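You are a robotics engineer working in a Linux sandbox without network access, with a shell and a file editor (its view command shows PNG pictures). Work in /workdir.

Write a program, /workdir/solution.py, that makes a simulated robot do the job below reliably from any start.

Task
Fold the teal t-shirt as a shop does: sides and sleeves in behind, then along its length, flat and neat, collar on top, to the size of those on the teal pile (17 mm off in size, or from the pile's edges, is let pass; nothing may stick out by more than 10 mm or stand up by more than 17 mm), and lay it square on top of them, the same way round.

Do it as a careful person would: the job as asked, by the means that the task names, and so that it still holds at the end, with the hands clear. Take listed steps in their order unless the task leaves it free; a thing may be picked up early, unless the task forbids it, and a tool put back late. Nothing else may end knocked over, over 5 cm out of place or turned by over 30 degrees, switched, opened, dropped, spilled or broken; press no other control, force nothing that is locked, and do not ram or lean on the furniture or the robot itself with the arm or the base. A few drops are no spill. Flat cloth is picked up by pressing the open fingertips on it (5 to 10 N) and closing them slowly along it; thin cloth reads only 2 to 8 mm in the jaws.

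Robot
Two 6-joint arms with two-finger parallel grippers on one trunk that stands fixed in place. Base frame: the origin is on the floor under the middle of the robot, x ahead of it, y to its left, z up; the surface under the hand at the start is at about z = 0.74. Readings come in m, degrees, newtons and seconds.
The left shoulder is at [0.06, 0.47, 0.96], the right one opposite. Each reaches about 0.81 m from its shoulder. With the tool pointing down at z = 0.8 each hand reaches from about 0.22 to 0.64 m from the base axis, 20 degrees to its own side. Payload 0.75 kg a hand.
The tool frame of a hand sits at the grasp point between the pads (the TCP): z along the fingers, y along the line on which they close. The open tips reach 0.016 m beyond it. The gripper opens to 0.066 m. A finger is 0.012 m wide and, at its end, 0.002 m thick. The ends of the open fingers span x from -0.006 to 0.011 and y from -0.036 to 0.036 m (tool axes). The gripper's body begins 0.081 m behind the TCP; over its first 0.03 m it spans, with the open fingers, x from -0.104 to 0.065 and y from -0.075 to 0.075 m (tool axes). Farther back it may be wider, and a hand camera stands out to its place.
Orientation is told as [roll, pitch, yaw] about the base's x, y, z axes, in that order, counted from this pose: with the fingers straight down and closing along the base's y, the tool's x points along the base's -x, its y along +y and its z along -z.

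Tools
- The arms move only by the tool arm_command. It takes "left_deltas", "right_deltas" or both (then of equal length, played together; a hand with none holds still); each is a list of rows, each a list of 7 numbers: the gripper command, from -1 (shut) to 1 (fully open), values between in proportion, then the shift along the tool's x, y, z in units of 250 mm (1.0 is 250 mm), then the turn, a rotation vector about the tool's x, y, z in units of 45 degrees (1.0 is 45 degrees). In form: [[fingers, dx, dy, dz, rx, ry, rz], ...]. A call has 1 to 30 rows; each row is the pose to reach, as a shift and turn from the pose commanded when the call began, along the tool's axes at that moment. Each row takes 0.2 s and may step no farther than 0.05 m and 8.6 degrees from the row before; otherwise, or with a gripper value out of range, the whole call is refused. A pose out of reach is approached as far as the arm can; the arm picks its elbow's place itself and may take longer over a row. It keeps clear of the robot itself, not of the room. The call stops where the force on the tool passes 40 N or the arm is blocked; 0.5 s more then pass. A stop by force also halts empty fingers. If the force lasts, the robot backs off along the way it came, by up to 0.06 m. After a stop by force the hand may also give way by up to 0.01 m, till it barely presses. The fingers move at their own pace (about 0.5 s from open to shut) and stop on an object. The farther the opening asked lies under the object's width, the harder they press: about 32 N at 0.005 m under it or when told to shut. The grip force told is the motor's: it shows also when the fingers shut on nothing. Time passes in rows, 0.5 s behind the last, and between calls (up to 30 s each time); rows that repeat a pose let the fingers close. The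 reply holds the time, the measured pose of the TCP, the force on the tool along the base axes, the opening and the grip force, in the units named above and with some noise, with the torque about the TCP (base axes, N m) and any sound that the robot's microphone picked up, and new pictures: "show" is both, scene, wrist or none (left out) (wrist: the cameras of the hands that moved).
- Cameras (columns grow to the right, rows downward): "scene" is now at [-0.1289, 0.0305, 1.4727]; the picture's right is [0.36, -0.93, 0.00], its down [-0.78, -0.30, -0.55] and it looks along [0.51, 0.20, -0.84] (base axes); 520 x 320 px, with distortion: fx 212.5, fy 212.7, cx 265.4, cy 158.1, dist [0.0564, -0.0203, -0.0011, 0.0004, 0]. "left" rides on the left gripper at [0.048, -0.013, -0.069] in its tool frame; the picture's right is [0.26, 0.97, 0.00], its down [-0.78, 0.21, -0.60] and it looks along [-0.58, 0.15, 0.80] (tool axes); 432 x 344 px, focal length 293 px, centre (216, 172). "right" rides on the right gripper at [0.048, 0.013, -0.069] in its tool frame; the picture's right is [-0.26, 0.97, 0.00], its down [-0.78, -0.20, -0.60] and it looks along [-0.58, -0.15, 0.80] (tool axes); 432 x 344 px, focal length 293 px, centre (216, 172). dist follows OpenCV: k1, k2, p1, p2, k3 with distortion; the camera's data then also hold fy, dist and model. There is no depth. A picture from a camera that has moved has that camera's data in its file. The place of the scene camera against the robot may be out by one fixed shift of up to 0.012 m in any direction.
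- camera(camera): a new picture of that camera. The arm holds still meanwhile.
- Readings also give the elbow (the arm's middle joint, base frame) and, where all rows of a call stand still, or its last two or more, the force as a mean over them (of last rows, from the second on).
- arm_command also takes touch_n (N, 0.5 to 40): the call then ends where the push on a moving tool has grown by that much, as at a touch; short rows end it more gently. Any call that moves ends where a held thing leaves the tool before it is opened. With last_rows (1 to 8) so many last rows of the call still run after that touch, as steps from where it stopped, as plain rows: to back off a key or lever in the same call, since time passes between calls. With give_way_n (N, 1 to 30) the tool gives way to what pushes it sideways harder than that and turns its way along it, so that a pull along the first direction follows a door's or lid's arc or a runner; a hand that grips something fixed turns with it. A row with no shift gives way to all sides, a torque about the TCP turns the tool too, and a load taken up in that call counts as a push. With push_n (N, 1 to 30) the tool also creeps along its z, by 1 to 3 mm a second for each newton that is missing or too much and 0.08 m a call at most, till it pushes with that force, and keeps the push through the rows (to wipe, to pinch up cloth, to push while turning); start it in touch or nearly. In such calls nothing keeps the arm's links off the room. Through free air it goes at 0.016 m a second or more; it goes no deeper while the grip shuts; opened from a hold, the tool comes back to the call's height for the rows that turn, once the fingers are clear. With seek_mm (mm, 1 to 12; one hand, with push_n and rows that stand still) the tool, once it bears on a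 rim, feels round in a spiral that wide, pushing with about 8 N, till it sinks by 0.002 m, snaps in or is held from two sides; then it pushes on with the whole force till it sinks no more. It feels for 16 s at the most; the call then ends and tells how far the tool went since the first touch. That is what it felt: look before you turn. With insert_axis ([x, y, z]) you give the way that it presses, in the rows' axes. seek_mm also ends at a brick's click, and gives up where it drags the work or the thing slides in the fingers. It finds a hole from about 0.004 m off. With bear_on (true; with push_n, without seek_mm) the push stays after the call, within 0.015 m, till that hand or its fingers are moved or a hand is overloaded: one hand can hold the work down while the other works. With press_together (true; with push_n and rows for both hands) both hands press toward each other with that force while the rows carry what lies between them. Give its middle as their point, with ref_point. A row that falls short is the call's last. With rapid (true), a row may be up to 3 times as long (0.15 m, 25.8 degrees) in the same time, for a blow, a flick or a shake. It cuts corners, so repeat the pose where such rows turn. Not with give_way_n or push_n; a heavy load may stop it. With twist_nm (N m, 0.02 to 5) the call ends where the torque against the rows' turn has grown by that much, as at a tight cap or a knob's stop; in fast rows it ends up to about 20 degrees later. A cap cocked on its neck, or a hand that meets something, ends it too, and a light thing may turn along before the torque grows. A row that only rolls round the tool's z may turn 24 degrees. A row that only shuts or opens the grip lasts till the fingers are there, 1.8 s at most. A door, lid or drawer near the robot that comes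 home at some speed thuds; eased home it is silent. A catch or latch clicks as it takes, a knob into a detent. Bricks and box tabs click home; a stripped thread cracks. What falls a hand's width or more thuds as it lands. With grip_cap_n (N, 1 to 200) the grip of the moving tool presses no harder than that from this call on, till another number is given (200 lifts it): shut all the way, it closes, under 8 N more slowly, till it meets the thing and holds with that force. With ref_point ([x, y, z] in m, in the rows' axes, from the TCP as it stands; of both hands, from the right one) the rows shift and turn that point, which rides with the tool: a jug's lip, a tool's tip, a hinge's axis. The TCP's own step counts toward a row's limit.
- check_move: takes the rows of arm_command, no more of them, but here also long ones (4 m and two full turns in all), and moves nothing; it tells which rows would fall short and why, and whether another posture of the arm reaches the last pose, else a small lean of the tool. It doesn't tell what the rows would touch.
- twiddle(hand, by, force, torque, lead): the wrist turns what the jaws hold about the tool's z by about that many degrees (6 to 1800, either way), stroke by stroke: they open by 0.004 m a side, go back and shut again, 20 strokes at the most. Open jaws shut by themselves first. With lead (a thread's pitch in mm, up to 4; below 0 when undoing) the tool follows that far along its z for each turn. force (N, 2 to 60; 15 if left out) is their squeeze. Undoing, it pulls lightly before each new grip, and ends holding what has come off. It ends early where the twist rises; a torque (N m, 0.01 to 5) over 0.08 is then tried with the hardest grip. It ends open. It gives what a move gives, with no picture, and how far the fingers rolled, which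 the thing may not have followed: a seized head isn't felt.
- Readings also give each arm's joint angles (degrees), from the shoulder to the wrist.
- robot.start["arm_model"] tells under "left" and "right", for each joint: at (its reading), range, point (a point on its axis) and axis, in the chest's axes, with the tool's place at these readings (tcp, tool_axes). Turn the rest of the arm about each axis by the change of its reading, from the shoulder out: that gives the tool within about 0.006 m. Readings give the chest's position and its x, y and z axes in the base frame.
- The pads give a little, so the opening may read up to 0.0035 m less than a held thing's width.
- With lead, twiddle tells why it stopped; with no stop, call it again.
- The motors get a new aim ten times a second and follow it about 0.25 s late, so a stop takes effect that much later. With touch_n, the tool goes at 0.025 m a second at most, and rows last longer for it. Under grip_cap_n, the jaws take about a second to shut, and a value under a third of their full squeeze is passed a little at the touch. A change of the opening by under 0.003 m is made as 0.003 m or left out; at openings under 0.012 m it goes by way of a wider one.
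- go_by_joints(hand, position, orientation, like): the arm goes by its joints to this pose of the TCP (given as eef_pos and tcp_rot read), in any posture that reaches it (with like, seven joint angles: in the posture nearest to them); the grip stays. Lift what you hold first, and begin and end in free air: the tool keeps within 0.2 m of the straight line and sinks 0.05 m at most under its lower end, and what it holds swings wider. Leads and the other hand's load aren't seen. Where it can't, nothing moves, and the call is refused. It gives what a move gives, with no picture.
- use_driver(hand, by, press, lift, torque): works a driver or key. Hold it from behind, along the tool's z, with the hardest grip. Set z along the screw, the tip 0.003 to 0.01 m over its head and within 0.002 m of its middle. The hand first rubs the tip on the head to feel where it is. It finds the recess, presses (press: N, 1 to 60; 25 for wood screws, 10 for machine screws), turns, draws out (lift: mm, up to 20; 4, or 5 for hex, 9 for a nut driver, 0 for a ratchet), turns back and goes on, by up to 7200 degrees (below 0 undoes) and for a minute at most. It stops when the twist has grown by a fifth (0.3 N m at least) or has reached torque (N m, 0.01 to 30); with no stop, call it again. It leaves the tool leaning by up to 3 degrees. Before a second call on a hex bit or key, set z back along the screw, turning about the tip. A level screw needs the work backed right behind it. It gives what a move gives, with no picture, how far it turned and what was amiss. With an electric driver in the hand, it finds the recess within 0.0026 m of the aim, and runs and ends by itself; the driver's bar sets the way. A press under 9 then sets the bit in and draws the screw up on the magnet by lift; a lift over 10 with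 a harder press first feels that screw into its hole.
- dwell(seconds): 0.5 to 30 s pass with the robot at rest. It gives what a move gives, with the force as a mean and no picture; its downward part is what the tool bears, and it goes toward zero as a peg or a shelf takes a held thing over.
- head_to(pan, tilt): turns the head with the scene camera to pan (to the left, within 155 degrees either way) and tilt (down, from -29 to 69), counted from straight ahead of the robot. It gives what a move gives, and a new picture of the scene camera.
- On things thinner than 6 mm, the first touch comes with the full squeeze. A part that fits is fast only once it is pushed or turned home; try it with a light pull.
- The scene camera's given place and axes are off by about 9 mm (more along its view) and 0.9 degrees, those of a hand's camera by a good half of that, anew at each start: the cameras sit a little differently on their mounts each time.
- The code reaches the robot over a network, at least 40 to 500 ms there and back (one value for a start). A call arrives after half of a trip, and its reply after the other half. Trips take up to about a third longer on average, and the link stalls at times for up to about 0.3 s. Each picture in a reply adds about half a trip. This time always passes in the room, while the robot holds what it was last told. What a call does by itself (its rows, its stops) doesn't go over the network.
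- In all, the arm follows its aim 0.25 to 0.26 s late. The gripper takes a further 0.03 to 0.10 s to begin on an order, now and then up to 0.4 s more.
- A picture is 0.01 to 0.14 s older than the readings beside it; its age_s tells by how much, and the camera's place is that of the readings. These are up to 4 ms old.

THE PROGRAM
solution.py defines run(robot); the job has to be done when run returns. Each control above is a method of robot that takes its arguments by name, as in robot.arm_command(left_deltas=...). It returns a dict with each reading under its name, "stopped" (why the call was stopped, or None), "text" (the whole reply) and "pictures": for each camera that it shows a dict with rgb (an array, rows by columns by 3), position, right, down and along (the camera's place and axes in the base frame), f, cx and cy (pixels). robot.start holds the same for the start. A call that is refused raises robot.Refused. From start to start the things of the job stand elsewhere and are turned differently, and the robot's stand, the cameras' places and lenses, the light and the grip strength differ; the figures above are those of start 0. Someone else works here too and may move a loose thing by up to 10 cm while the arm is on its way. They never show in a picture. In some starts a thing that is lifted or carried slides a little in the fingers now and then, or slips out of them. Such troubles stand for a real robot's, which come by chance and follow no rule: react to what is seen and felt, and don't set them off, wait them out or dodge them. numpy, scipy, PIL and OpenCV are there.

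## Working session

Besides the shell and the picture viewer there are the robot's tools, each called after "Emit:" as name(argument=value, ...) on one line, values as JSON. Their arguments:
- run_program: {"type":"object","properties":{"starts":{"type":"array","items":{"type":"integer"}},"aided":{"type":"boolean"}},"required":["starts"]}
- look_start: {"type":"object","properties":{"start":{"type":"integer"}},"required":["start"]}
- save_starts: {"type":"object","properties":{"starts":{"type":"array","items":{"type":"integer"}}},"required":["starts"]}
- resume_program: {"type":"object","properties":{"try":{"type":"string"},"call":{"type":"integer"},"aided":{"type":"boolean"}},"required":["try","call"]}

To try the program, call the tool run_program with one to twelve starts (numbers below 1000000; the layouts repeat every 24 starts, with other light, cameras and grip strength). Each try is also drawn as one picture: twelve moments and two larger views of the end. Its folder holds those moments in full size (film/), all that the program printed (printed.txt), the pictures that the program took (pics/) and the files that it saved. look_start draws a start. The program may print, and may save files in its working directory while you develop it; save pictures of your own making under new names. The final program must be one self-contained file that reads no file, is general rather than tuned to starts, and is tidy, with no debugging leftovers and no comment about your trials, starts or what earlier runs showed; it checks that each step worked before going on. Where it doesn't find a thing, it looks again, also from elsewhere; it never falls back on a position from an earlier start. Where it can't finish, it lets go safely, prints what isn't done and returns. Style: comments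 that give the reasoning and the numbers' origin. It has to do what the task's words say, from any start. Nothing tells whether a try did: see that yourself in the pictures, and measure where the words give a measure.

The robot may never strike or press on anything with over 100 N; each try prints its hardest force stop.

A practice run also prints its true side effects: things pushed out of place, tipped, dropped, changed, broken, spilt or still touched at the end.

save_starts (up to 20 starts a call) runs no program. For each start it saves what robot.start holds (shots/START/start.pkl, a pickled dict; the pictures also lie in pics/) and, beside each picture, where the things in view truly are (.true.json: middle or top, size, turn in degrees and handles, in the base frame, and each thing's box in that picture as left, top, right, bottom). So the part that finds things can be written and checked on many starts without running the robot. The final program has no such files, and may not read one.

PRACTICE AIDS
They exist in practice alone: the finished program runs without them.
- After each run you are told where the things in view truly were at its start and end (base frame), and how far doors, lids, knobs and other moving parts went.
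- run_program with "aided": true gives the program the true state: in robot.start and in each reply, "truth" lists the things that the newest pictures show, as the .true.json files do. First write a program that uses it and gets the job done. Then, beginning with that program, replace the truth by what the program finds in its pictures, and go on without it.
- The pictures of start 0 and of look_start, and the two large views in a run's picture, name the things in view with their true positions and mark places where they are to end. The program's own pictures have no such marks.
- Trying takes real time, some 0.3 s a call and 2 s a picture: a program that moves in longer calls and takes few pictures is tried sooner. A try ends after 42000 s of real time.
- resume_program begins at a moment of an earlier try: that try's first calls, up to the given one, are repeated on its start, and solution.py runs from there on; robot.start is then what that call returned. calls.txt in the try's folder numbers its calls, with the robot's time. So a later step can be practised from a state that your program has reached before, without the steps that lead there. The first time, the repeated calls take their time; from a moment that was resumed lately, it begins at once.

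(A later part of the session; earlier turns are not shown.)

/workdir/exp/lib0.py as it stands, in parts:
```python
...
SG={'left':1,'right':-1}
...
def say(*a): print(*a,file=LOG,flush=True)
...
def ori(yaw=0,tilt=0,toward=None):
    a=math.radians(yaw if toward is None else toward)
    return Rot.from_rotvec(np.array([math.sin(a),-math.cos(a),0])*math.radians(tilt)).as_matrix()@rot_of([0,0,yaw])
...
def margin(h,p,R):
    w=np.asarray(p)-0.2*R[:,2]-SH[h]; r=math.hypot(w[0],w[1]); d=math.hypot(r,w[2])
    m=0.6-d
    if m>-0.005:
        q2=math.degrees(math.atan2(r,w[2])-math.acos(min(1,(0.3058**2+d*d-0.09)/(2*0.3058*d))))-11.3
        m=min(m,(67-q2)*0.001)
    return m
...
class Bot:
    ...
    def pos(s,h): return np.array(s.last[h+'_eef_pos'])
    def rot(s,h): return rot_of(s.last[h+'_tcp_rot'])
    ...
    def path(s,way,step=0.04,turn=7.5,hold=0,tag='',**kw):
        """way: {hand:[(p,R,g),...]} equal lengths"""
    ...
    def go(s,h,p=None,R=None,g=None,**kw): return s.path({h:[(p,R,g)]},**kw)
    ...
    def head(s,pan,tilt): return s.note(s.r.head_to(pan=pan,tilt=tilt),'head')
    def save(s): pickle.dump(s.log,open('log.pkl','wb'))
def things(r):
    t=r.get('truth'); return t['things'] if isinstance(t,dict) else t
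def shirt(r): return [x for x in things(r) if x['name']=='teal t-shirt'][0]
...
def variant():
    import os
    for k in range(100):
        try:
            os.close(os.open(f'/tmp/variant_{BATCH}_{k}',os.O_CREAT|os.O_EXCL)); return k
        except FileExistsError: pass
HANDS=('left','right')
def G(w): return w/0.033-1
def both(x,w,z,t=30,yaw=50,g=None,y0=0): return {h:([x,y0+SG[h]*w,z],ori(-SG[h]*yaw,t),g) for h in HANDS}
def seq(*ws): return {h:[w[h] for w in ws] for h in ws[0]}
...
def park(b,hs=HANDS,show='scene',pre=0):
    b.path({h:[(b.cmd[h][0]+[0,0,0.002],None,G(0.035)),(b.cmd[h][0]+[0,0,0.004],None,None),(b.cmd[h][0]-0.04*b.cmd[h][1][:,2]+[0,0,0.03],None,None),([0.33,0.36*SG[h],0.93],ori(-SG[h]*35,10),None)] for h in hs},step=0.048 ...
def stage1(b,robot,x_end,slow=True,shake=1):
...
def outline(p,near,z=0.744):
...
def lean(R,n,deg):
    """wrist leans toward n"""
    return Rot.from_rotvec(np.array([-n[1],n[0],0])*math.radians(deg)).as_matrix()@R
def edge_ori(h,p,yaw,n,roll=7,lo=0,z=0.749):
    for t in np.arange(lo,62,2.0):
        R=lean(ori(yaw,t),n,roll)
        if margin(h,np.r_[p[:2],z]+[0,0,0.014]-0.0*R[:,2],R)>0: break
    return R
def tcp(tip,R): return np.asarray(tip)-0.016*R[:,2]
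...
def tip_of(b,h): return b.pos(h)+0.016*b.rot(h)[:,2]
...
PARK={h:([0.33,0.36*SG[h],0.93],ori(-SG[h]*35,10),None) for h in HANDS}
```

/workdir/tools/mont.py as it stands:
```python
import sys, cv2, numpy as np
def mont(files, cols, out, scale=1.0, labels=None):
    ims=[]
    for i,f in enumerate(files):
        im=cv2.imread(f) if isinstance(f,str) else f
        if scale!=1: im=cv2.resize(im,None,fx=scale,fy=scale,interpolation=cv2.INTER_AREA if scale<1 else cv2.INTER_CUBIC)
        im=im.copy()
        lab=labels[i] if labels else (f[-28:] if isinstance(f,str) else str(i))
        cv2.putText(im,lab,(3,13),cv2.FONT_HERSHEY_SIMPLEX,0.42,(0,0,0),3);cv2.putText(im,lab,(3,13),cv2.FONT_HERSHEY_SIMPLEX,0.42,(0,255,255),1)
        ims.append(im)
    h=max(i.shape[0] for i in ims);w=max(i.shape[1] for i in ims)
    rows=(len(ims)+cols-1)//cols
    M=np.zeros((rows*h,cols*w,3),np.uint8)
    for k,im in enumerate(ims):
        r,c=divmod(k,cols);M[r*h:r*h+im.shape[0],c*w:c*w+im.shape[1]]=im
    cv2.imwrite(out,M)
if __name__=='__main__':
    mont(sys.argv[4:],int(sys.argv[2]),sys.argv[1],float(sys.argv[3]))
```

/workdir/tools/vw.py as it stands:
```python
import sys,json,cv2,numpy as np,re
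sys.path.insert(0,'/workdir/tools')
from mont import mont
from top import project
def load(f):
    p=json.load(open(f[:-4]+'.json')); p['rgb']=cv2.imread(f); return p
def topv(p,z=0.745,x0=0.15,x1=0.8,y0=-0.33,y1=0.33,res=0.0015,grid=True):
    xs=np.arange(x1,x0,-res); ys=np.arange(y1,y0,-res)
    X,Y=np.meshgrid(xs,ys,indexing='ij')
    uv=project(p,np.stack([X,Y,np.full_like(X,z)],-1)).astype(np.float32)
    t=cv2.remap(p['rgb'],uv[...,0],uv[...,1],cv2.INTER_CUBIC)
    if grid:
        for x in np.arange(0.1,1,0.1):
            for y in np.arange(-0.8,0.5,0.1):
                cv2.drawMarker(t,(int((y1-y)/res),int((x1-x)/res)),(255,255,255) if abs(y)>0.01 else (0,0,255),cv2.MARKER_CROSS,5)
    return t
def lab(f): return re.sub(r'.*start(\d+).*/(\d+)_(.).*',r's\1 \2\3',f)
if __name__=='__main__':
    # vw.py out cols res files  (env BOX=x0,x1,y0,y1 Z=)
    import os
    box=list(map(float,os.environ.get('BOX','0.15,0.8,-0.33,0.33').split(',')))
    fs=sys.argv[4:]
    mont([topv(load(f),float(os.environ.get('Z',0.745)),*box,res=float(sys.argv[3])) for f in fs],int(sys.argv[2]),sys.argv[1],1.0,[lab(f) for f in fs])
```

View /workdir/v/m.png

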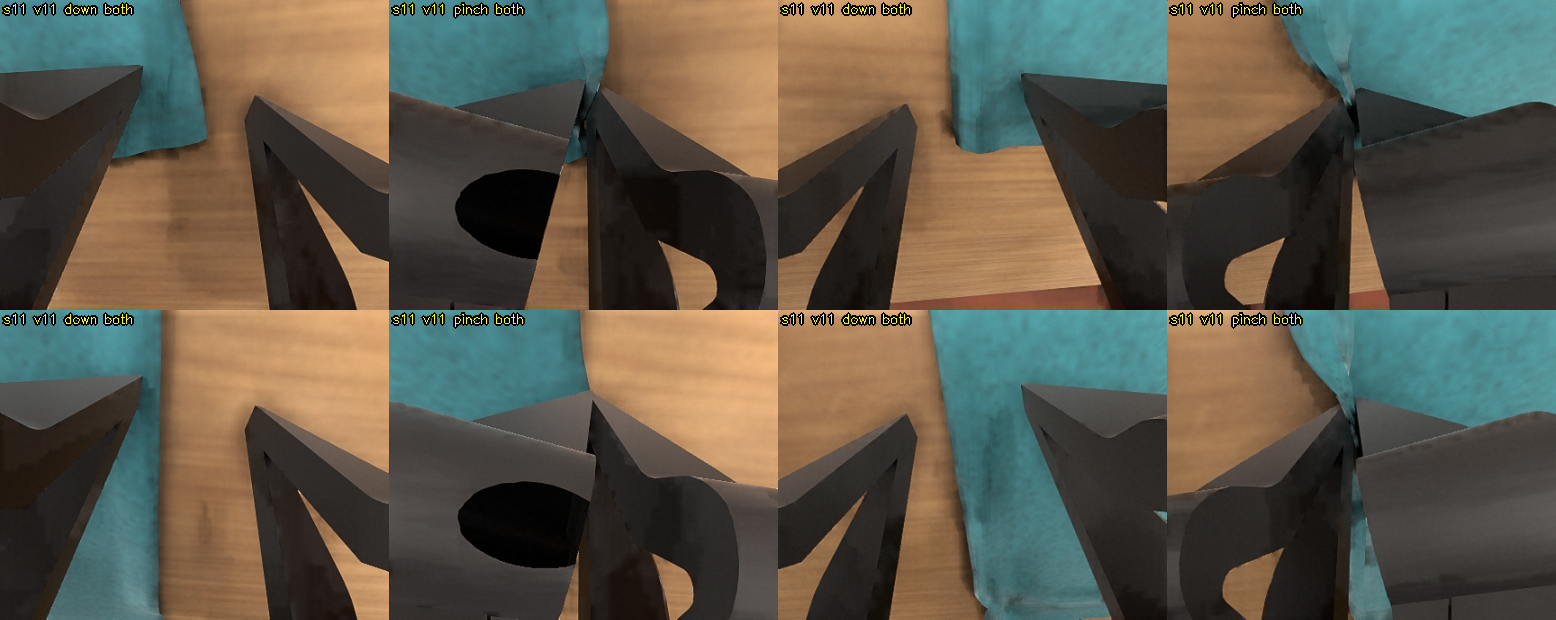

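View /workdir/v/m2.png

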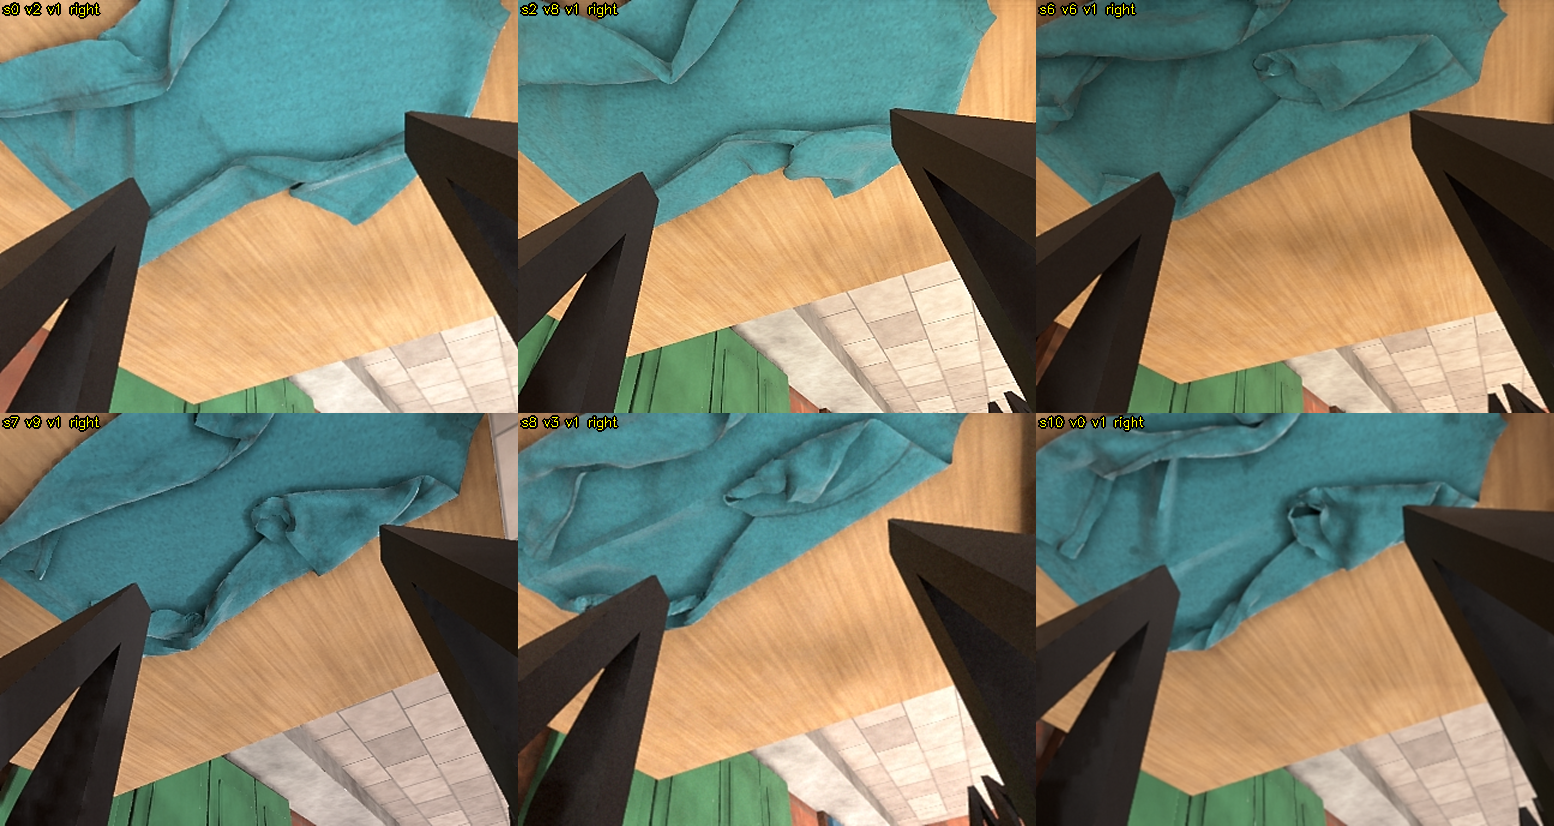

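```bash
cd /workdir; cat > exp/lib1.py <<'E'
Z=np.array([0,0,1.])
def run(robot):
    b=Bot(robot)
    try: job(b,robot)
    finally: b.save()
def W(tip,R,g=None): return (tcp(tip,R),R,g)
def find_pile(b):
    for pan in (-35,-15,-55):
        ts=[t for t in things(b.last) if t['name'].startswith('folded')]
        if ts and max(t['centre'][2] for t in ts)>0.785: break
        b.path({'right':[([0.3,-0.05,1.0],None)]},step=0.048)
        b.head(pan,50)
    else: ts=[t for t in things(b.last) if t['name'].startswith('folded')]
    if not ts: return {'centre':[0.45,-0.5,0.79],'yaw':-90}
    return max(ts,key=lambda t:t['centre'][2])
def frame(b):
    sh=shirt(b.last); oc=np.array(sh['own_corners'])[:,:2]
    u=oc[0]-oc[1]; w=np.linalg.norm(u); u/=w
    return oc,u,np.array([u[1],-u[0]]),w,np.array(sh['neck'])[:2]
def gpinch(b,P,R,width=0.04,push=5,above=0.05,z=0.742,tries=2,N=None):
    """pinch with the tracking error taken out at a hover"""
    hs=list(P)
    for it in range(tries):
        T={h:tcp(np.r_[P[h][:2],z+0.002],R[h])-R[h][:,2]*0.008 for h in hs}
        b.path({h:[(T[h]+[0,0,above if it==0 else 0.03],R[h],G(width)),(T[h]+[0,0,0.022],R[h],G(width))] for h in hs},step=0.048,turn=8.4,show='wrist',tag='hover')
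        for h in hs: T[h][:2]-=0.8*(b.pos(h)-b.cmd[h][0])[:2]
        b.path({h:[(T[h],R[h],G(width))] for h in hs},show='wrist',tag='down')
        b.path({h:[(None,None,None)]*3+[(T[h]+[0.0006*((i+1)%2),0,0],None,g) for i,g in enumerate([-1,-1,-1])] for h in hs},push_n=push+2*it,show='wrist',tag='pinch')
        hs=[h for h in hs if b.last[h+'_finger_gap']<0.001]
        if not hs: return True
        if N:
            for h in hs: P[h]=P[h]-0.008*N[h]
    return False
def glide(p0,p1,R0_,R1,height,up=50,down=35):
    d=np.linalg.norm((p1-p0)[:2]); u0=min(0.45,height/math.tan(math.radians(up))/d); u1=max(u0+0.01,1-height/math.tan(math.radians(down))/d)
    sl=Slerp([0,1],Rot.from_matrix([R0_,R1]))
    return [W(p0+(p1-p0)*u+Z*hh,sl(u).as_matrix()) for u,hh in ((u0,height),(u1,height),(1,0))]
def let_go(p,R,s=np.zeros(3),g=0.025):
    return [(p+0.001*Z,R,G(g/2)),(p+s*0.5+0.002*Z,R,G(g)),(p+s+0.004*Z,R,None),(p+s-0.01*R[:,2]+0.06*Z,R,None)]
def aim(h,eye,at):
    """tool pose that puts the wrist camera at eye, with at a bit above the picture's middle"""
    eye=np.array(eye,float); d=np.array(at,float)-eye; yaw=math.degrees(math.atan2(d[1],d[0])); dep=math.degrees(math.atan2(-d[2],math.hypot(d[0],d[1])))
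    R=ori(yaw,90-dep-24)
    return (eye-R@np.array([0.048,0,-0.069]),R,1)
E
cat > exp/e8.py <<'E'
BATCH='e8'
def job(b,robot):
    k=variant()
    page=k%3; shift=(0.015,0.04)[(k//3)%2]; fast=k//6; style=k%4
    say('variant',k,'page',page,'shift',shift,'fast',fast,'style',style)
    pile=find_pile(b); say('pile',pile)
    b.head(-8,45)
    stage1(b,robot,0.345 if page<2 else 0.31,False,1)
    oc,u,a,w,neck=frame(b)
    if abs(w-0.32)>0.03: return
    P={'left':oc[0]-0.010*u-0.016*a,'right':oc[1]+0.010*u-0.016*a}
    R={h:edge_ori(h,P[h],-SG[h]*22,u*SG[h],roll=2) for h in HANDS}
    if not gpinch(b,P,R,N={h:u*SG[h] for h in HANDS}): return
    w=0.157; up={h:(b.pos(h)+[-0.03,0,0.05],None) for h in HANDS}
    if page==0: way=seq(up,both(0.42,w,0.98,25,35),both(0.27,w,1.01,15,45))
    if page==1: way=seq(up,both(0.42,w,1.0,25,35),both(0.25,w,1.07,25,45))
    if page==2: way=seq(up,both(0.35,w,1.1,40,40),both(0.21,w,1.21,50,50),both(0.21,w,1.17,45,50))
    b.path(way,step=0.045,turn=8.4,tag='up2',show='scene')
    if page==2: b.path(seq(both(0.36,w,1.02,38,40),both(0.50,w,0.89,30,30)),step=0.149,turn=25,rapid=True,tag='jerk')
    b.path(seq(both(0.57,w,0.82,28,25),both(0.64,w,0.77,28,20)),step=0.045,turn=8.4,tag='lay2')
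    park(b)
    oc,u,a,w,neck=frame(b)
    hem=(oc[0]+oc[1])/2; a=hem-neck; a/=np.linalg.norm(a); u=np.array([-a[1],a[0]]); O=hem-0.43*a
    def shape():
        C=outline(b.last['pictures']['scene'],O+0.2*a)
        al=(C-O)@a; la=(C-O)@u
        if not hasattr(b,'d'):
            c=(C[np.argmax(C@(a+u))]+C[np.argmax(C@(a-u))])/2-hem; b.d=np.array([c@a-0.004,c@u]); say('offset',b.d)
        return al-b.d[0],la-b.d[1]
    def view(tag):
        b.path({'left':[([0.42,0.2,0.95],ori(-60,10),1),aim('left',[0.43,0.12,1.14],[0.43,0,0.74])]},show='wrist',step=0.048,turn=8.4,tag=tag)
        b.path({'left':[PARK['left']]},step=0.048,turn=8.4,show='scene')
    al,la=shape(); P={};R={};N={}
    for h in HANDS:
        s=SG[h]; m=abs(al-0.13)<0.005; l=(la[m]*s).max(); say('edge',h,l)
        N[h]=0.45*a+0.89*u*s
        P[h]=O+a*0.13+u*s*l-0.010*N[h]; R[h]=edge_ori(h,P[h],-s*25,N[h],roll=2)
    if not gpinch(b,P,R,N=N): return
    for h in HANDS:
        s=SG[h]; l=(P[h]-O)@u*s
        p1=np.r_[P[h]+u*s*(0.186-2*l)-a*shift,0.754]
        R1=edge_ori(h,p1,s*10,u*s,roll=3,z=0.753)
        way=glide(tip_of(b,h),p1,b.rot(h),R1,(l-0.09)*0.65)
        out=let_go(way[-1][0],R1,np.r_[-u*s*0.008,0])+[PARK[h]]
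        if fast:
            b.path({h:way},step=0.149,turn=25,rapid=True,tag='flip',show='scene'); way=[]
        b.path({h:way+out},step=0.045,turn=8.4,tag='side',show='scene')
    view('v2')
    al,la=shape(); P={};R={}
    for h in HANDS:
        s=SG[h]; m=al>0.37; l=(la[m]*s).max(); say('corner',h,l)
        P[h]=O+a*0.413+u*s*(l-0.014); R[h]=edge_ori(h,P[h],-s*25,u*s,roll=0); N[h]=u*s
    if not gpinch(b,P,R,0.05,N=N): return
    way={}
    for h in HANDS:
        p0=tip_of(b,h); p1=np.r_[O+a*0.042+u*((p0[:2]-O)@u),0.764]; R1=lean(ori(-SG[h]*20),u*SG[h],12)
        w_=glide(p0,p1,b.rot(h),R1,0.13,50,30)
        way[h]=w_+let_go(w_[-1][0],R1)+[PARK[h]]
    b.path(way,step=0.045,turn=8.4,tag='length',show='scene')
    al,la=shape(); say('package',al.min(),al.max(),la.min(),la.max())
    view('v3')
    m=al>al.max()-0.06
    cr=O+a*(al.max()-0.022)+u*(la[m].min()+la[m].max())/2
    h='right'; ya=math.degrees(math.atan2(a[1],a[0]))
    for t in range(0,40,2):
        R0_=lean(ori(ya+90,t),a,3)
        if margin(h,np.r_[cr,0.763],R0_)>0: break
    if not gpinch(b,{h:cr},{h:R0_},0.045,above=0.07,N={h:a}): return
    pa=math.radians(pile['yaw']+90); A=np.array([math.cos(pa),math.sin(pa),0]); pc=np.r_[pile['centre'][:2],0]
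    p0=tip_of(b,h); a3=np.r_[a,0]
    Rp=ori(math.degrees(pa)+90); top=0.802
    b.path({h:[W(p0+0.03*Z,R0_),W(p0+0.12*Z-0.04*a3+[0,-0.01,0],ori(ya+90)),W(p0+0.22*Z-0.07*a3+[0,-0.03,0],ori(ya+90)),W(p0+0.33*Z+[0,-0.14,0],ori(ya+90))]},step=0.04,turn=8.4,tag='lift',show='both')
    b.path({'left':[aim('left',[0.25,0.2,1.0],b.pos(h)-0.13*Z)]},step=0.048,turn=8.4,tag='hang',show='wrist')
    end=pc-A*(0.1145-0.012)+Z*(top+0.014)
    def reach(tip,t0=0):
        for t in range(t0,60,2):
            R=lean(Rp,-A,t)
            if margin(h,tcp(tip,R),R)>0.002: break
        return W(tip,R)
    t0=(0,0,-25,25)[style]
    way=[reach(pc+A*0.15+Z*(top+0.27),t0)]
    if style==0: way+=[reach(pc+A*0.14+Z*(top+0.21),t0),reach(end+0.03*A+0.03*Z,t0)]
    else: way+=[reach(pc+A*0.17+Z*(top+0.12),t0),reach(pc+A*0.11+Z*(top+0.07),t0),reach(end+0.05*A+0.035*Z,t0)]
    b.path({h:way[:-1]},step=0.04,turn=8.4,tag='over',show='scene')
    b.path({h:way[-1:]+[W(end,lean(Rp,-A,min(t0,10)))]},step=0.03,turn=8.4,tag='place',show='both')
    p,R=b.cmd[h]
    b.path({h:let_go(p,R,-0.006*A,0.035)+[aim(h,pc+Z*1.12+[0,0.1,0],pc+Z*0.82) if 0 else (pc+Z*1.08+[0.0,-0.02,0],ori(math.degrees(pa)+90,-20),1)]},step=0.048,turn=8.4,tag='leave',show='both')
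    b.go(h,[0.35,-0.1,1.0],ori(45),step=0.048,turn=8.4)
    b.head(-35,50)
E
cat exp/lib0.py exp/lib1.py exp/e8.py > solution.py; python -c "import ast;ast.parse(open('solution.py').read())"
```

```text
(no output)
```

Emit:
run_program(starts=[0,1,2,3,4,5,6,7,8,9,10,11], aided=true)

```text
start 0: the program ran to its end; ended at 112 s after 38 calls; force stops 0; side effects: none; picture: runs/010_start0/film.png
truly, at the start (base frame, m): teal t-shirt middle [0.423, 0.073, 0.768], its own corners (two of the hem, then the upper outer ends) [[0.37, 0.112, 0.742], [0.367, 0.02, 0.742], [0.386, -0.016, 0.741], [0.41, 0.166, 0.741]], the middle of its top edge [0.51, 0.02, 0.742], 21% lying open; folded teal t-shirt middle [0.45, -0.392, 0.792], turned -94.0 degrees
truly, at the end (base frame, m): teal t-shirt middle [0.435, -0.39, 0.818], its own corners (two of the hem, then the upper outer ends) [[0.581, -0.383, 0.774], [0.525, -0.495, 0.782], [0.462, -0.431, 0.81], [0.39, -0.421, 0.815]], the middle of its top edge [0.513, -0.404, 0.843], 27% lying open; folded teal t-shirt middle [0.424, -0.392, 0.792], turned -92.0 degrees; folded teal t-shirt middle [0.453, -0.401, 0.771], turned -93.0 degrees; folded teal t-shirt middle [0.458, -0.397, 0.75], turned -95.0 degrees

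start 1: the program ran to its end; ended at 67 s after 28 calls; force stops 1, the hardest at 58 N; side effects: none; picture: runs/010_start1/film.png
truly, at the start (base frame, m): teal t-shirt middle [0.398, 0.022, 0.768], its own corners (two of the hem, then the upper outer ends) [[0.335, 0.039, 0.742], [0.365, -0.048, 0.742], [0.395, -0.075, 0.741], [0.353, 0.104, 0.741]], the middle of its top edge [0.498, 0.003, 0.742], 21% lying open
truly, at the end (base frame, m): teal t-shirt middle [0.416, -0.13, 0.753], its own corners (two of the hem, then the upper outer ends) [[0.402, -0.212, 0.742], [0.649, -0.147, 0.742], [0.342, -0.326, 0.747], [0.452, 0.043, 0.745]], the middle of its top edge [0.298, -0.137, 0.763], 44% lying open; folded teal t-shirt middle [0.501, -0.489, 0.792], turned -91.0 degrees; folded teal t-shirt middle [0.506, -0.496, 0.771], turned -90.0 degrees; folded teal t-shirt middle [0.51, -0.492, 0.75], turned -93.0 degrees

start 2: the program ran to its end; ended at 68 s after 29 calls; force stops 0; side effects: souvenir tee is still touched; picture: runs/010_start2/film.png
truly, at the start (base frame, m): teal t-shirt middle [0.386, -0.03, 0.768], its own corners (two of the hem, then the upper outer ends) [[0.321, -0.022, 0.742], [0.363, -0.104, 0.742], [0.397, -0.125, 0.741], [0.329, 0.045, 0.741]], the middle of its top edge [0.487, -0.034, 0.742], 20% lying open; folded teal t-shirt middle [0.357, -0.592, 0.792], turned -117.0 degrees; folded teal t-shirt middle [0.356, -0.596, 0.771], turned -116.0 degrees; folded teal t-shirt middle [0.363, -0.593, 0.75], turned -119.0 degrees
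truly, at the end (base frame, m): teal t-shirt middle [0.437, -0.018, 0.749], its own corners (two of the hem, then the upper outer ends) [[0.63, 0.057, 0.75], [0.62, -0.137, 0.76], [0.308, 0.029, 0.766], [0.295, -0.065, 0.746]], the middle of its top edge [0.257, -0.004, 0.742], 48% lying open

start 3: the program ran to its end; ended at 58 s after 25 calls; force stops 0; side effects: souvenir tee is still touched; picture: runs/010_start3/film.png
truly, at the start (base frame, m): teal t-shirt middle [0.446, -0.095, 0.768], its own corners (two of the hem, then the upper outer ends) [[0.388, -0.065, 0.742], [0.399, -0.156, 0.742], [0.423, -0.189, 0.741], [0.419, -0.006, 0.741]], the middle of its top edge [0.54, -0.135, 0.742], 21% lying open
truly, at the end (base frame, m): teal t-shirt middle [0.447, -0.008, 0.745], its own corners (two of the hem, then the upper outer ends) [[0.662, 0.157, 0.747], [0.66, -0.158, 0.75], [0.337, -0.251, 0.746], [0.36, 0.216, 0.741]], the middle of its top edge [0.35, -0.039, 0.742], 84% lying open; folded teal t-shirt middle [0.453, -0.518, 0.75], turned -75.0 degrees; folded teal t-shirt middle [0.443, -0.523, 0.792], turned -74.0 degrees; folded teal t-shirt middle [0.45, -0.528, 0.771], turned -73.0 degrees

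start 4: the program ran to its end; ended at 66 s after 28 calls; force stops 0; side effects: souvenir tee is still touched; picture: runs/010_start4/film.png
truly, at the start (base frame, m): teal t-shirt middle [0.535, -0.14, 0.768], its own corners (two of the hem, then the upper outer ends) [[0.474, -0.116, 0.742], [0.494, -0.206, 0.742], [0.521, -0.236, 0.741], [0.499, -0.054, 0.741]], the middle of its top edge [0.632, -0.17, 0.742], 20% lying open; folded teal t-shirt middle [0.541, -0.53, 0.792], turned -78.0 degrees
truly, at the end (base frame, m): teal t-shirt middle [0.415, -0.022, 0.75], its own corners (two of the hem, then the upper outer ends) [[0.577, 0.173, 0.742], [0.634, -0.13, 0.755], [0.291, -0.086, 0.777], [0.316, 0.12, 0.744]], the middle of its top edge [0.331, -0.073, 0.742], 62% lying open; folded teal t-shirt middle [0.551, -0.524, 0.75], turned -79.0 degrees; folded teal t-shirt middle [0.541, -0.53, 0.792], turned -78.0 degrees; folded teal t-shirt middle [0.547, -0.531, 0.771], turned -77.0 degrees

start 5: the program ran to its end; ended at 107 s after 42 calls; force stops 0; side effects: none; picture: runs/010_start5/film.png
truly, at the start (base frame, m): teal t-shirt middle [0.4, -0.067, 0.768], its own corners (two of the hem, then the upper outer ends) [[0.336, -0.052, 0.742], [0.369, -0.138, 0.742], [0.4, -0.164, 0.741], [0.352, 0.013, 0.741]], the middle of its top edge [0.501, -0.083, 0.742], 20% lying open
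truly, at the end (base frame, m): teal t-shirt middle [0.475, -0.48, 0.771], its own corners (two of the hem, then the upper outer ends) [[0.505, -0.422, 0.741], [0.497, -0.53, 0.744], [0.485, -0.488, 0.754], [0.589, -0.458, 0.758]], the middle of its top edge [0.496, -0.504, 0.769], 19% lying open

start 6: the program ran to its end; ended at 117 s after 39 calls; force stops 0; side effects: none; picture: runs/010_start6/film.png
truly, at the start (base frame, m): teal t-shirt middle [0.457, 0.142, 0.768], its own corners (two of the hem, then the upper outer ends) [[0.392, 0.152, 0.742], [0.431, 0.069, 0.742], [0.465, 0.046, 0.741], [0.403, 0.218, 0.741]], the middle of its top edge [0.558, 0.134, 0.742], 21% lying open; folded teal t-shirt middle [0.473, -0.405, 0.792], turned -57.0 degrees; folded teal t-shirt middle [0.479, -0.413, 0.771], turned -56.0 degrees; folded teal t-shirt middle [0.48, -0.405, 0.75], turned -59.0 degrees
truly, at the end (base frame, m): teal t-shirt middle [0.49, -0.384, 0.817], its own corners (two of the hem, then the upper outer ends) [[0.53, -0.318, 0.804], [0.58, -0.394, 0.806], [0.592, -0.376, 0.812], [0.532, -0.282, 0.763]], the middle of its top edge [0.546, -0.315, 0.804], 28% lying open; folded teal t-shirt middle [0.473, -0.405, 0.792], turned -57.0 degrees; folded teal t-shirt middle [0.479, -0.413, 0.771], turned -56.0 degrees; folded teal t-shirt middle [0.48, -0.405, 0.75], turned -59.0 degrees

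start 7: the program ran to its end; ended at 88 s after 38 calls; force stops 0; side effects: none; picture: runs/010_start7/film.png
truly, at the start (base frame, m): teal t-shirt middle [0.464, -0.069, 0.768], its own corners (two of the hem, then the upper outer ends) [[0.412, -0.03, 0.742], [0.407, -0.121, 0.742], [0.425, -0.158, 0.741], [0.454, 0.023, 0.741]], the middle of its top edge [0.549, -0.125, 0.742], 20% lying open; folded teal t-shirt middle [0.427, -0.647, 0.792], turned -112.0 degrees; folded teal t-shirt middle [0.426, -0.655, 0.771], turned -110.0 degrees; folded teal t-shirt middle [0.433, -0.649, 0.75], turned -113.0 degrees
truly, at the end (base frame, m): teal t-shirt middle [0.513, -0.601, 0.796], its own corners (two of the hem, then the upper outer ends) [[0.545, -0.622, 0.807], [0.358, -0.634, 0.843], [0.463, -0.547, 0.791], [0.522, -0.5, 0.741]], the middle of its top edge [0.621, -0.635, 0.742], 27% lying open

start 8: the program ran to its end; ended at 31 s after 13 calls; force stops 0; side effects: souvenir tee is still touched; picture: runs/010_start8/film.png
truly, at the start (base frame, m): teal t-shirt middle [0.381, -0.036, 0.768], its own corners (two of the hem, then the upper outer ends) [[0.33, 0.005, 0.742], [0.321, -0.086, 0.742], [0.338, -0.123, 0.741], [0.373, 0.057, 0.741]], the middle of its top edge [0.464, -0.095, 0.742], 20% lying open; folded teal t-shirt middle [0.325, -0.515, 0.792], turned -70.0 degrees; folded teal t-shirt middle [0.331, -0.522, 0.771], turned -69.0 degrees; folded teal t-shirt middle [0.335, -0.512, 0.75], turned -72.0 degrees
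truly, at the end (base frame, m): teal t-shirt middle [0.42, 0.032, 0.746], its own corners (two of the hem, then the upper outer ends) [[0.585, 0.205, 0.75], [0.594, -0.101, 0.752], [0.341, -0.21, 0.743], [0.384, 0.217, 0.741]], the middle of its top edge [0.463, 0.004, 0.746], 66% lying open

start 9: the program ran to its end; ended at 112 s after 47 calls; force stops 0; side effects: none; picture: runs/010_start9/film.png
truly, at the start (base frame, m): teal t-shirt middle [0.358, -0.017, 0.768], its own corners (two of the hem, then the upper outer ends) [[0.307, 0.025, 0.742], [0.298, -0.067, 0.742], [0.315, -0.104, 0.741], [0.351, 0.076, 0.741]], the middle of its top edge [0.441, -0.076, 0.742], 21% lying open
truly, at the end (base frame, m): teal t-shirt middle [0.409, -0.472, 0.776], its own corners (two of the hem, then the upper outer ends) [[0.401, -0.431, 0.742], [0.464, -0.546, 0.808], [0.489, -0.508, 0.822], [0.371, -0.492, 0.751]], the middle of its top edge [0.498, -0.468, 0.797], 19% lying open

start 10: the program ran to its end; ended at 119 s after 45 calls; force stops 0; side effects: none; picture: runs/010_start10/film.png
truly, at the start (base frame, m): teal t-shirt middle [0.392, 0.057, 0.768], its own corners (two of the hem, then the upper outer ends) [[0.333, 0.086, 0.742], [0.345, -0.005, 0.742], [0.37, -0.037, 0.741], [0.364, 0.146, 0.741]], the middle of its top edge [0.486, 0.018, 0.742], 20% lying open; folded teal t-shirt middle [0.401, -0.423, 0.792], turned -119.0 degrees
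truly, at the end (base frame, m): teal t-shirt middle [0.4, -0.417, 0.821], its own corners (two of the hem, then the upper outer ends) [[0.555, -0.405, 0.792], [0.417, -0.542, 0.783], [0.387, -0.467, 0.818], [0.411, -0.441, 0.832]], the middle of its top edge [0.483, -0.446, 0.809], 27% lying open; folded teal t-shirt middle [0.401, -0.422, 0.792], turned -119.0 degrees; folded teal t-shirt middle [0.398, -0.426, 0.771], turned -118.0 degrees; folded teal t-shirt middle [0.406, -0.424, 0.75], turned -121.0 degrees

start 11: the program ran to its end; ended at 101 s after 37 calls; force stops 0; side effects: none; picture: runs/010_start11/film.png
truly, at the start (base frame, m): teal t-shirt middle [0.446, 0.076, 0.768], its own corners (two of the hem, then the upper outer ends) [[0.381, 0.069, 0.742], [0.44, -0.001, 0.742], [0.478, -0.015, 0.741], [0.375, 0.136, 0.741]], the middle of its top edge [0.546, 0.094, 0.742], 20% lying open; folded teal t-shirt middle [0.354, -0.384, 0.792], turned -82.0 degrees; folded teal t-shirt middle [0.36, -0.385, 0.771], turned -81.0 degrees; folded teal t-shirt middle [0.365, -0.379, 0.75], turned -84.0 degrees
truly, at the end (base frame, m): teal t-shirt middle [0.352, -0.398, 0.821], its own corners (two of the hem, then the upper outer ends) [[0.46, -0.319, 0.796], [0.469, -0.458, 0.787], [0.397, -0.43, 0.808], [0.336, -0.359, 0.809]], the middle of its top edge [0.407, -0.362, 0.818], 25% lying open; folded teal t-shirt middle [0.35, -0.385, 0.792], turned -82.0 degrees; folded teal t-shirt middle [0.36, -0.385, 0.771], turned -81.0 degrees; folded teal t-shirt middle [0.365, -0.379, 0.75], turned -84.0 degrees
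```

```bash
cd /workdir; for s in 0 1 2 3 4 5 6 7 8 9 10 11; do echo -n "s$s "; head -1 runs/010_start$s/log.txt | tr '\n' ' '; grep -A2 'pinch' runs/010_start$s/log.txt | grep -o 'gap [0-9.]*' | cut -c5- | tr '\n' ' '; echo; done; BOX=0.15,0.72,-0.29,0.29 python tools/pics.py v/m.png 8 0.85 010 top:park:0,top:park:1,top:side:-1,top:length:0
```

```text
s0 variant 7 page 1 shift 0.015 fast 1 style 3 0.0023 0.0023 0.0023 0.0021 0.0021 0.0023 0.0034 0.0026 0.0052 
s1 variant 4 page 1 shift 0.04 fast 0 style 0 0.0013 0.0016 0.0 0.0022 0.04 0.0 0.0 0.0 0.0 
s2 variant 11 page 2 shift 0.04 fast 1 style 3 0.0013 0.0016 0.0022 0.0029 0.0033 0.0021 0.0 0.0 0.0019 0.0 
s3 variant 3 page 0 shift 0.04 fast 0 style 3 0.0027 0.0019 0.0022 0.0024 0.0 0.0024 0.0 
s4 variant 9 page 0 shift 0.04 fast 1 style 1 0.002 0.0018 0.0022 0.0025 0.0036 0.0022 0.0 0.0 0.0 0.0 
s5 variant 1 page 1 shift 0.015 fast 0 style 1 0.0029 0.002 0.0023 0.0023 0.0023 0.0029 0.0017 0.0038 0.0017 
s6 variant 0 page 0 shift 0.015 fast 0 style 0 0.0024 0.0018 0.0 0.0028 0.0021 0.0028 0.0018 0.0018 0.0035 0.0032 
s7 variant 10 page 1 shift 0.04 fast 1 style 2 0.0024 0.0018 0.0022 0.0024 0.0022 0.0024 0.012 0.0128 0.0036 
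s8 variant 5 page 2 shift 0.04 fast 0 style 1 0.0027 0.0018 0.0 0.0024 0.0 
s9 variant 6 page 0 shift 0.015 fast 1 style 2 0.0025 0.0017 0.0022 0.0028 0.0 0.0022 0.0014 0.0039 0.0034 0.0045 
s10 variant 8 page 2 shift 0.015 fast 1 style 0 0.0017 0.0017 0.002 0.0026 0.0 0.0037 0.0031 0.0036 0.0 0.0024 0.0036 
s11 variant 2 page 2 shift 0.015 fast 0 style 2 0.0028 0.0018 0.0023 0.0034 0.0025 0.0022 0.0034 0.003 0.0036 
```

View /workdir/v/m.png

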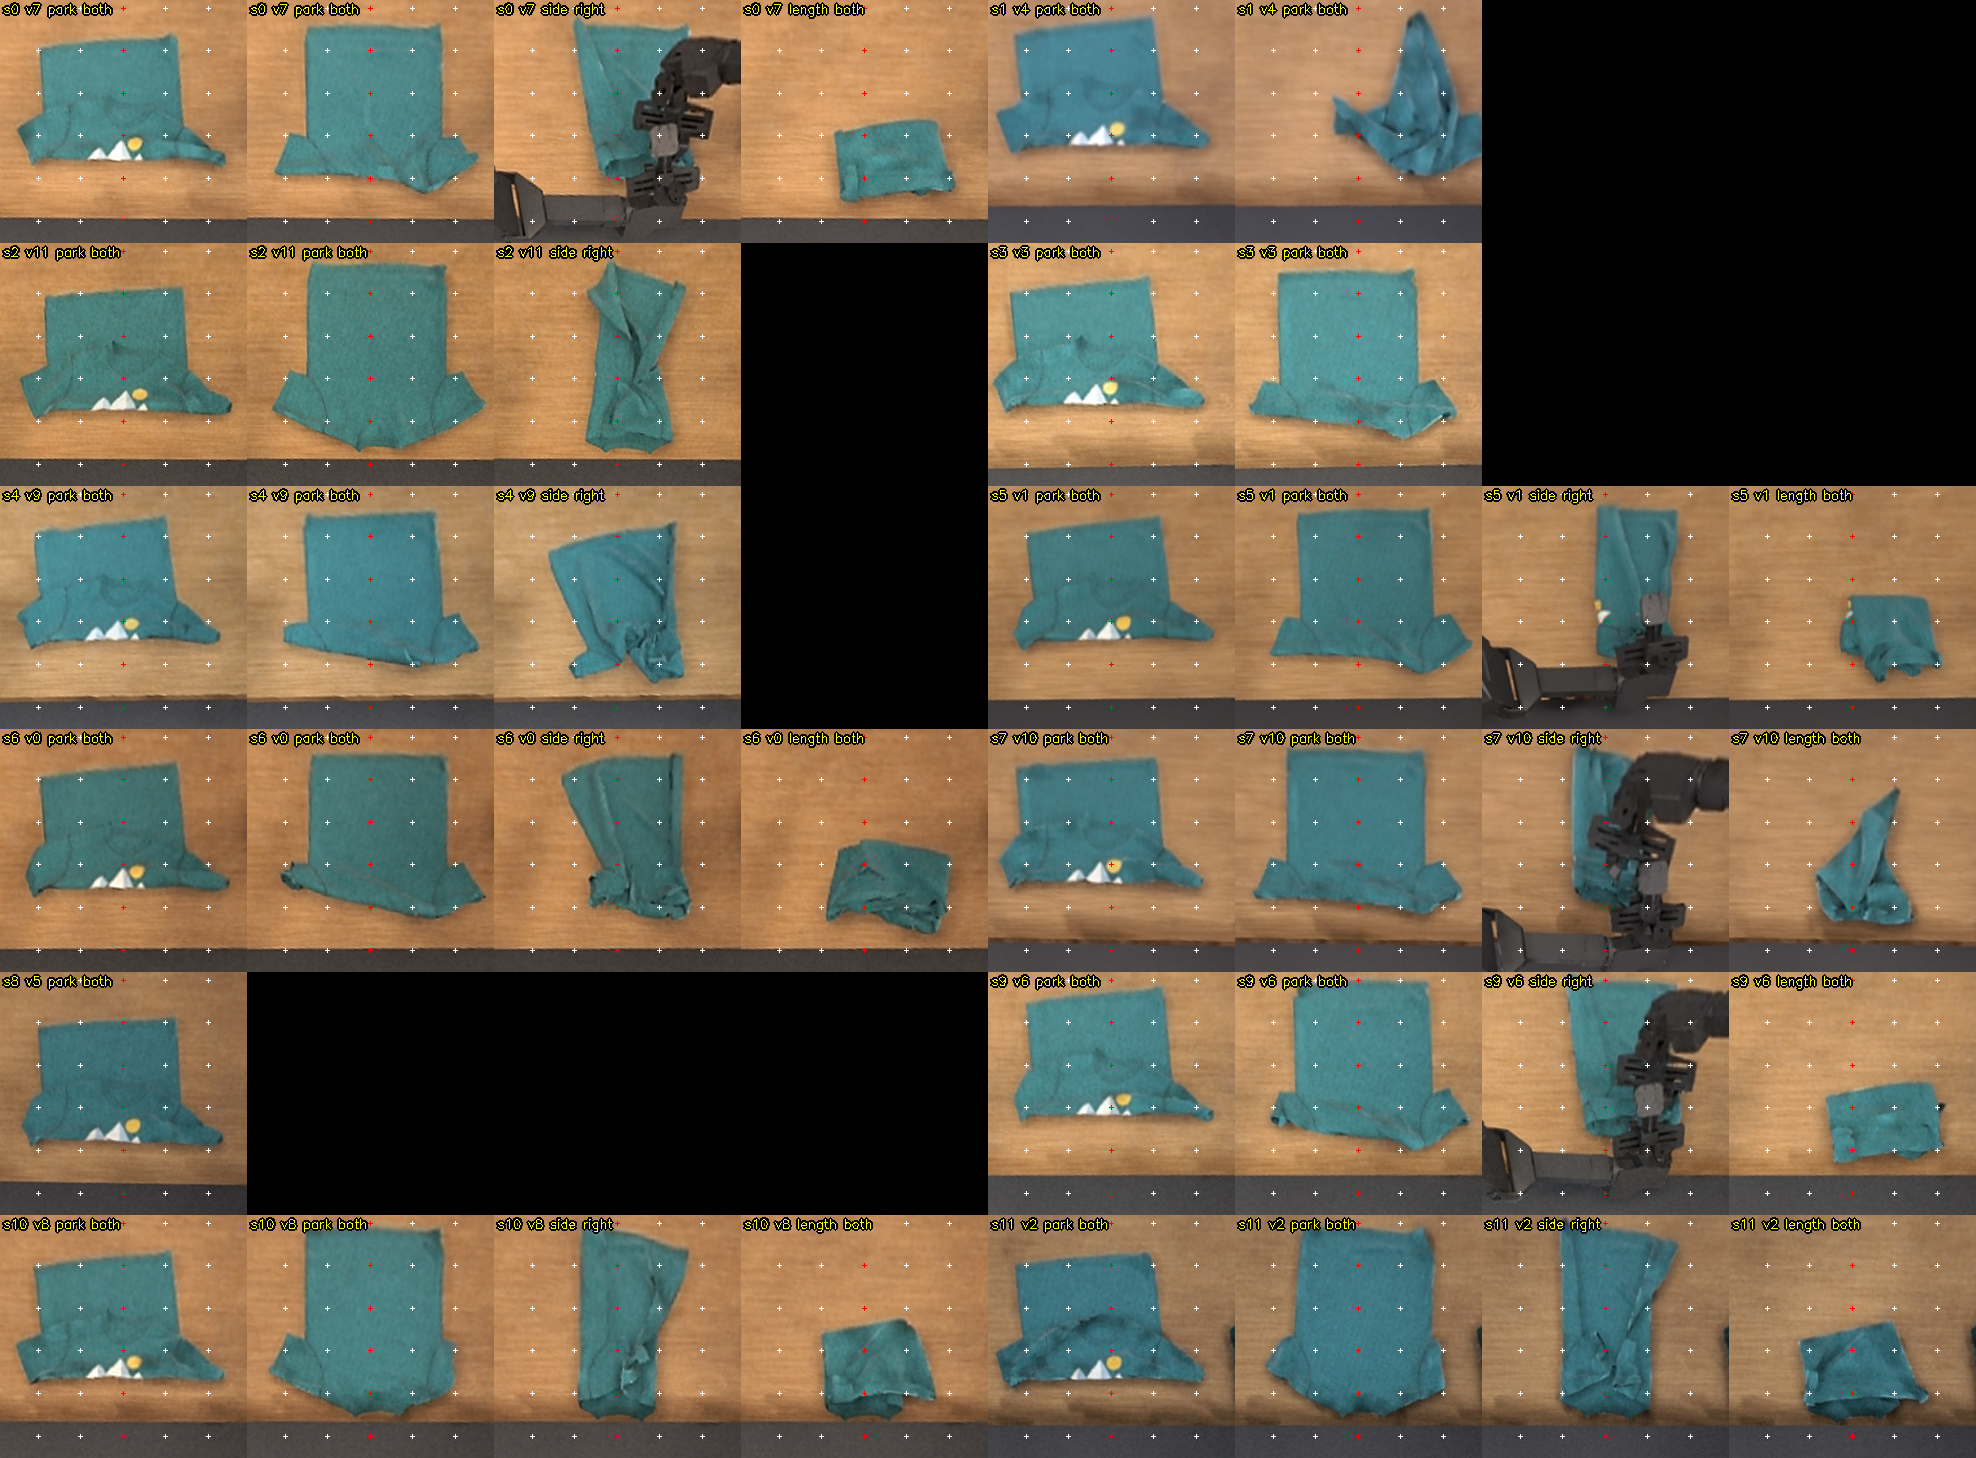

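```bash
cd /workdir; python tools/pics.py v/m.png 4 1.0 010 l:v3,l:hang,r:leave,s:head:-1 0,6,10,11
```

```text
(no output)
```

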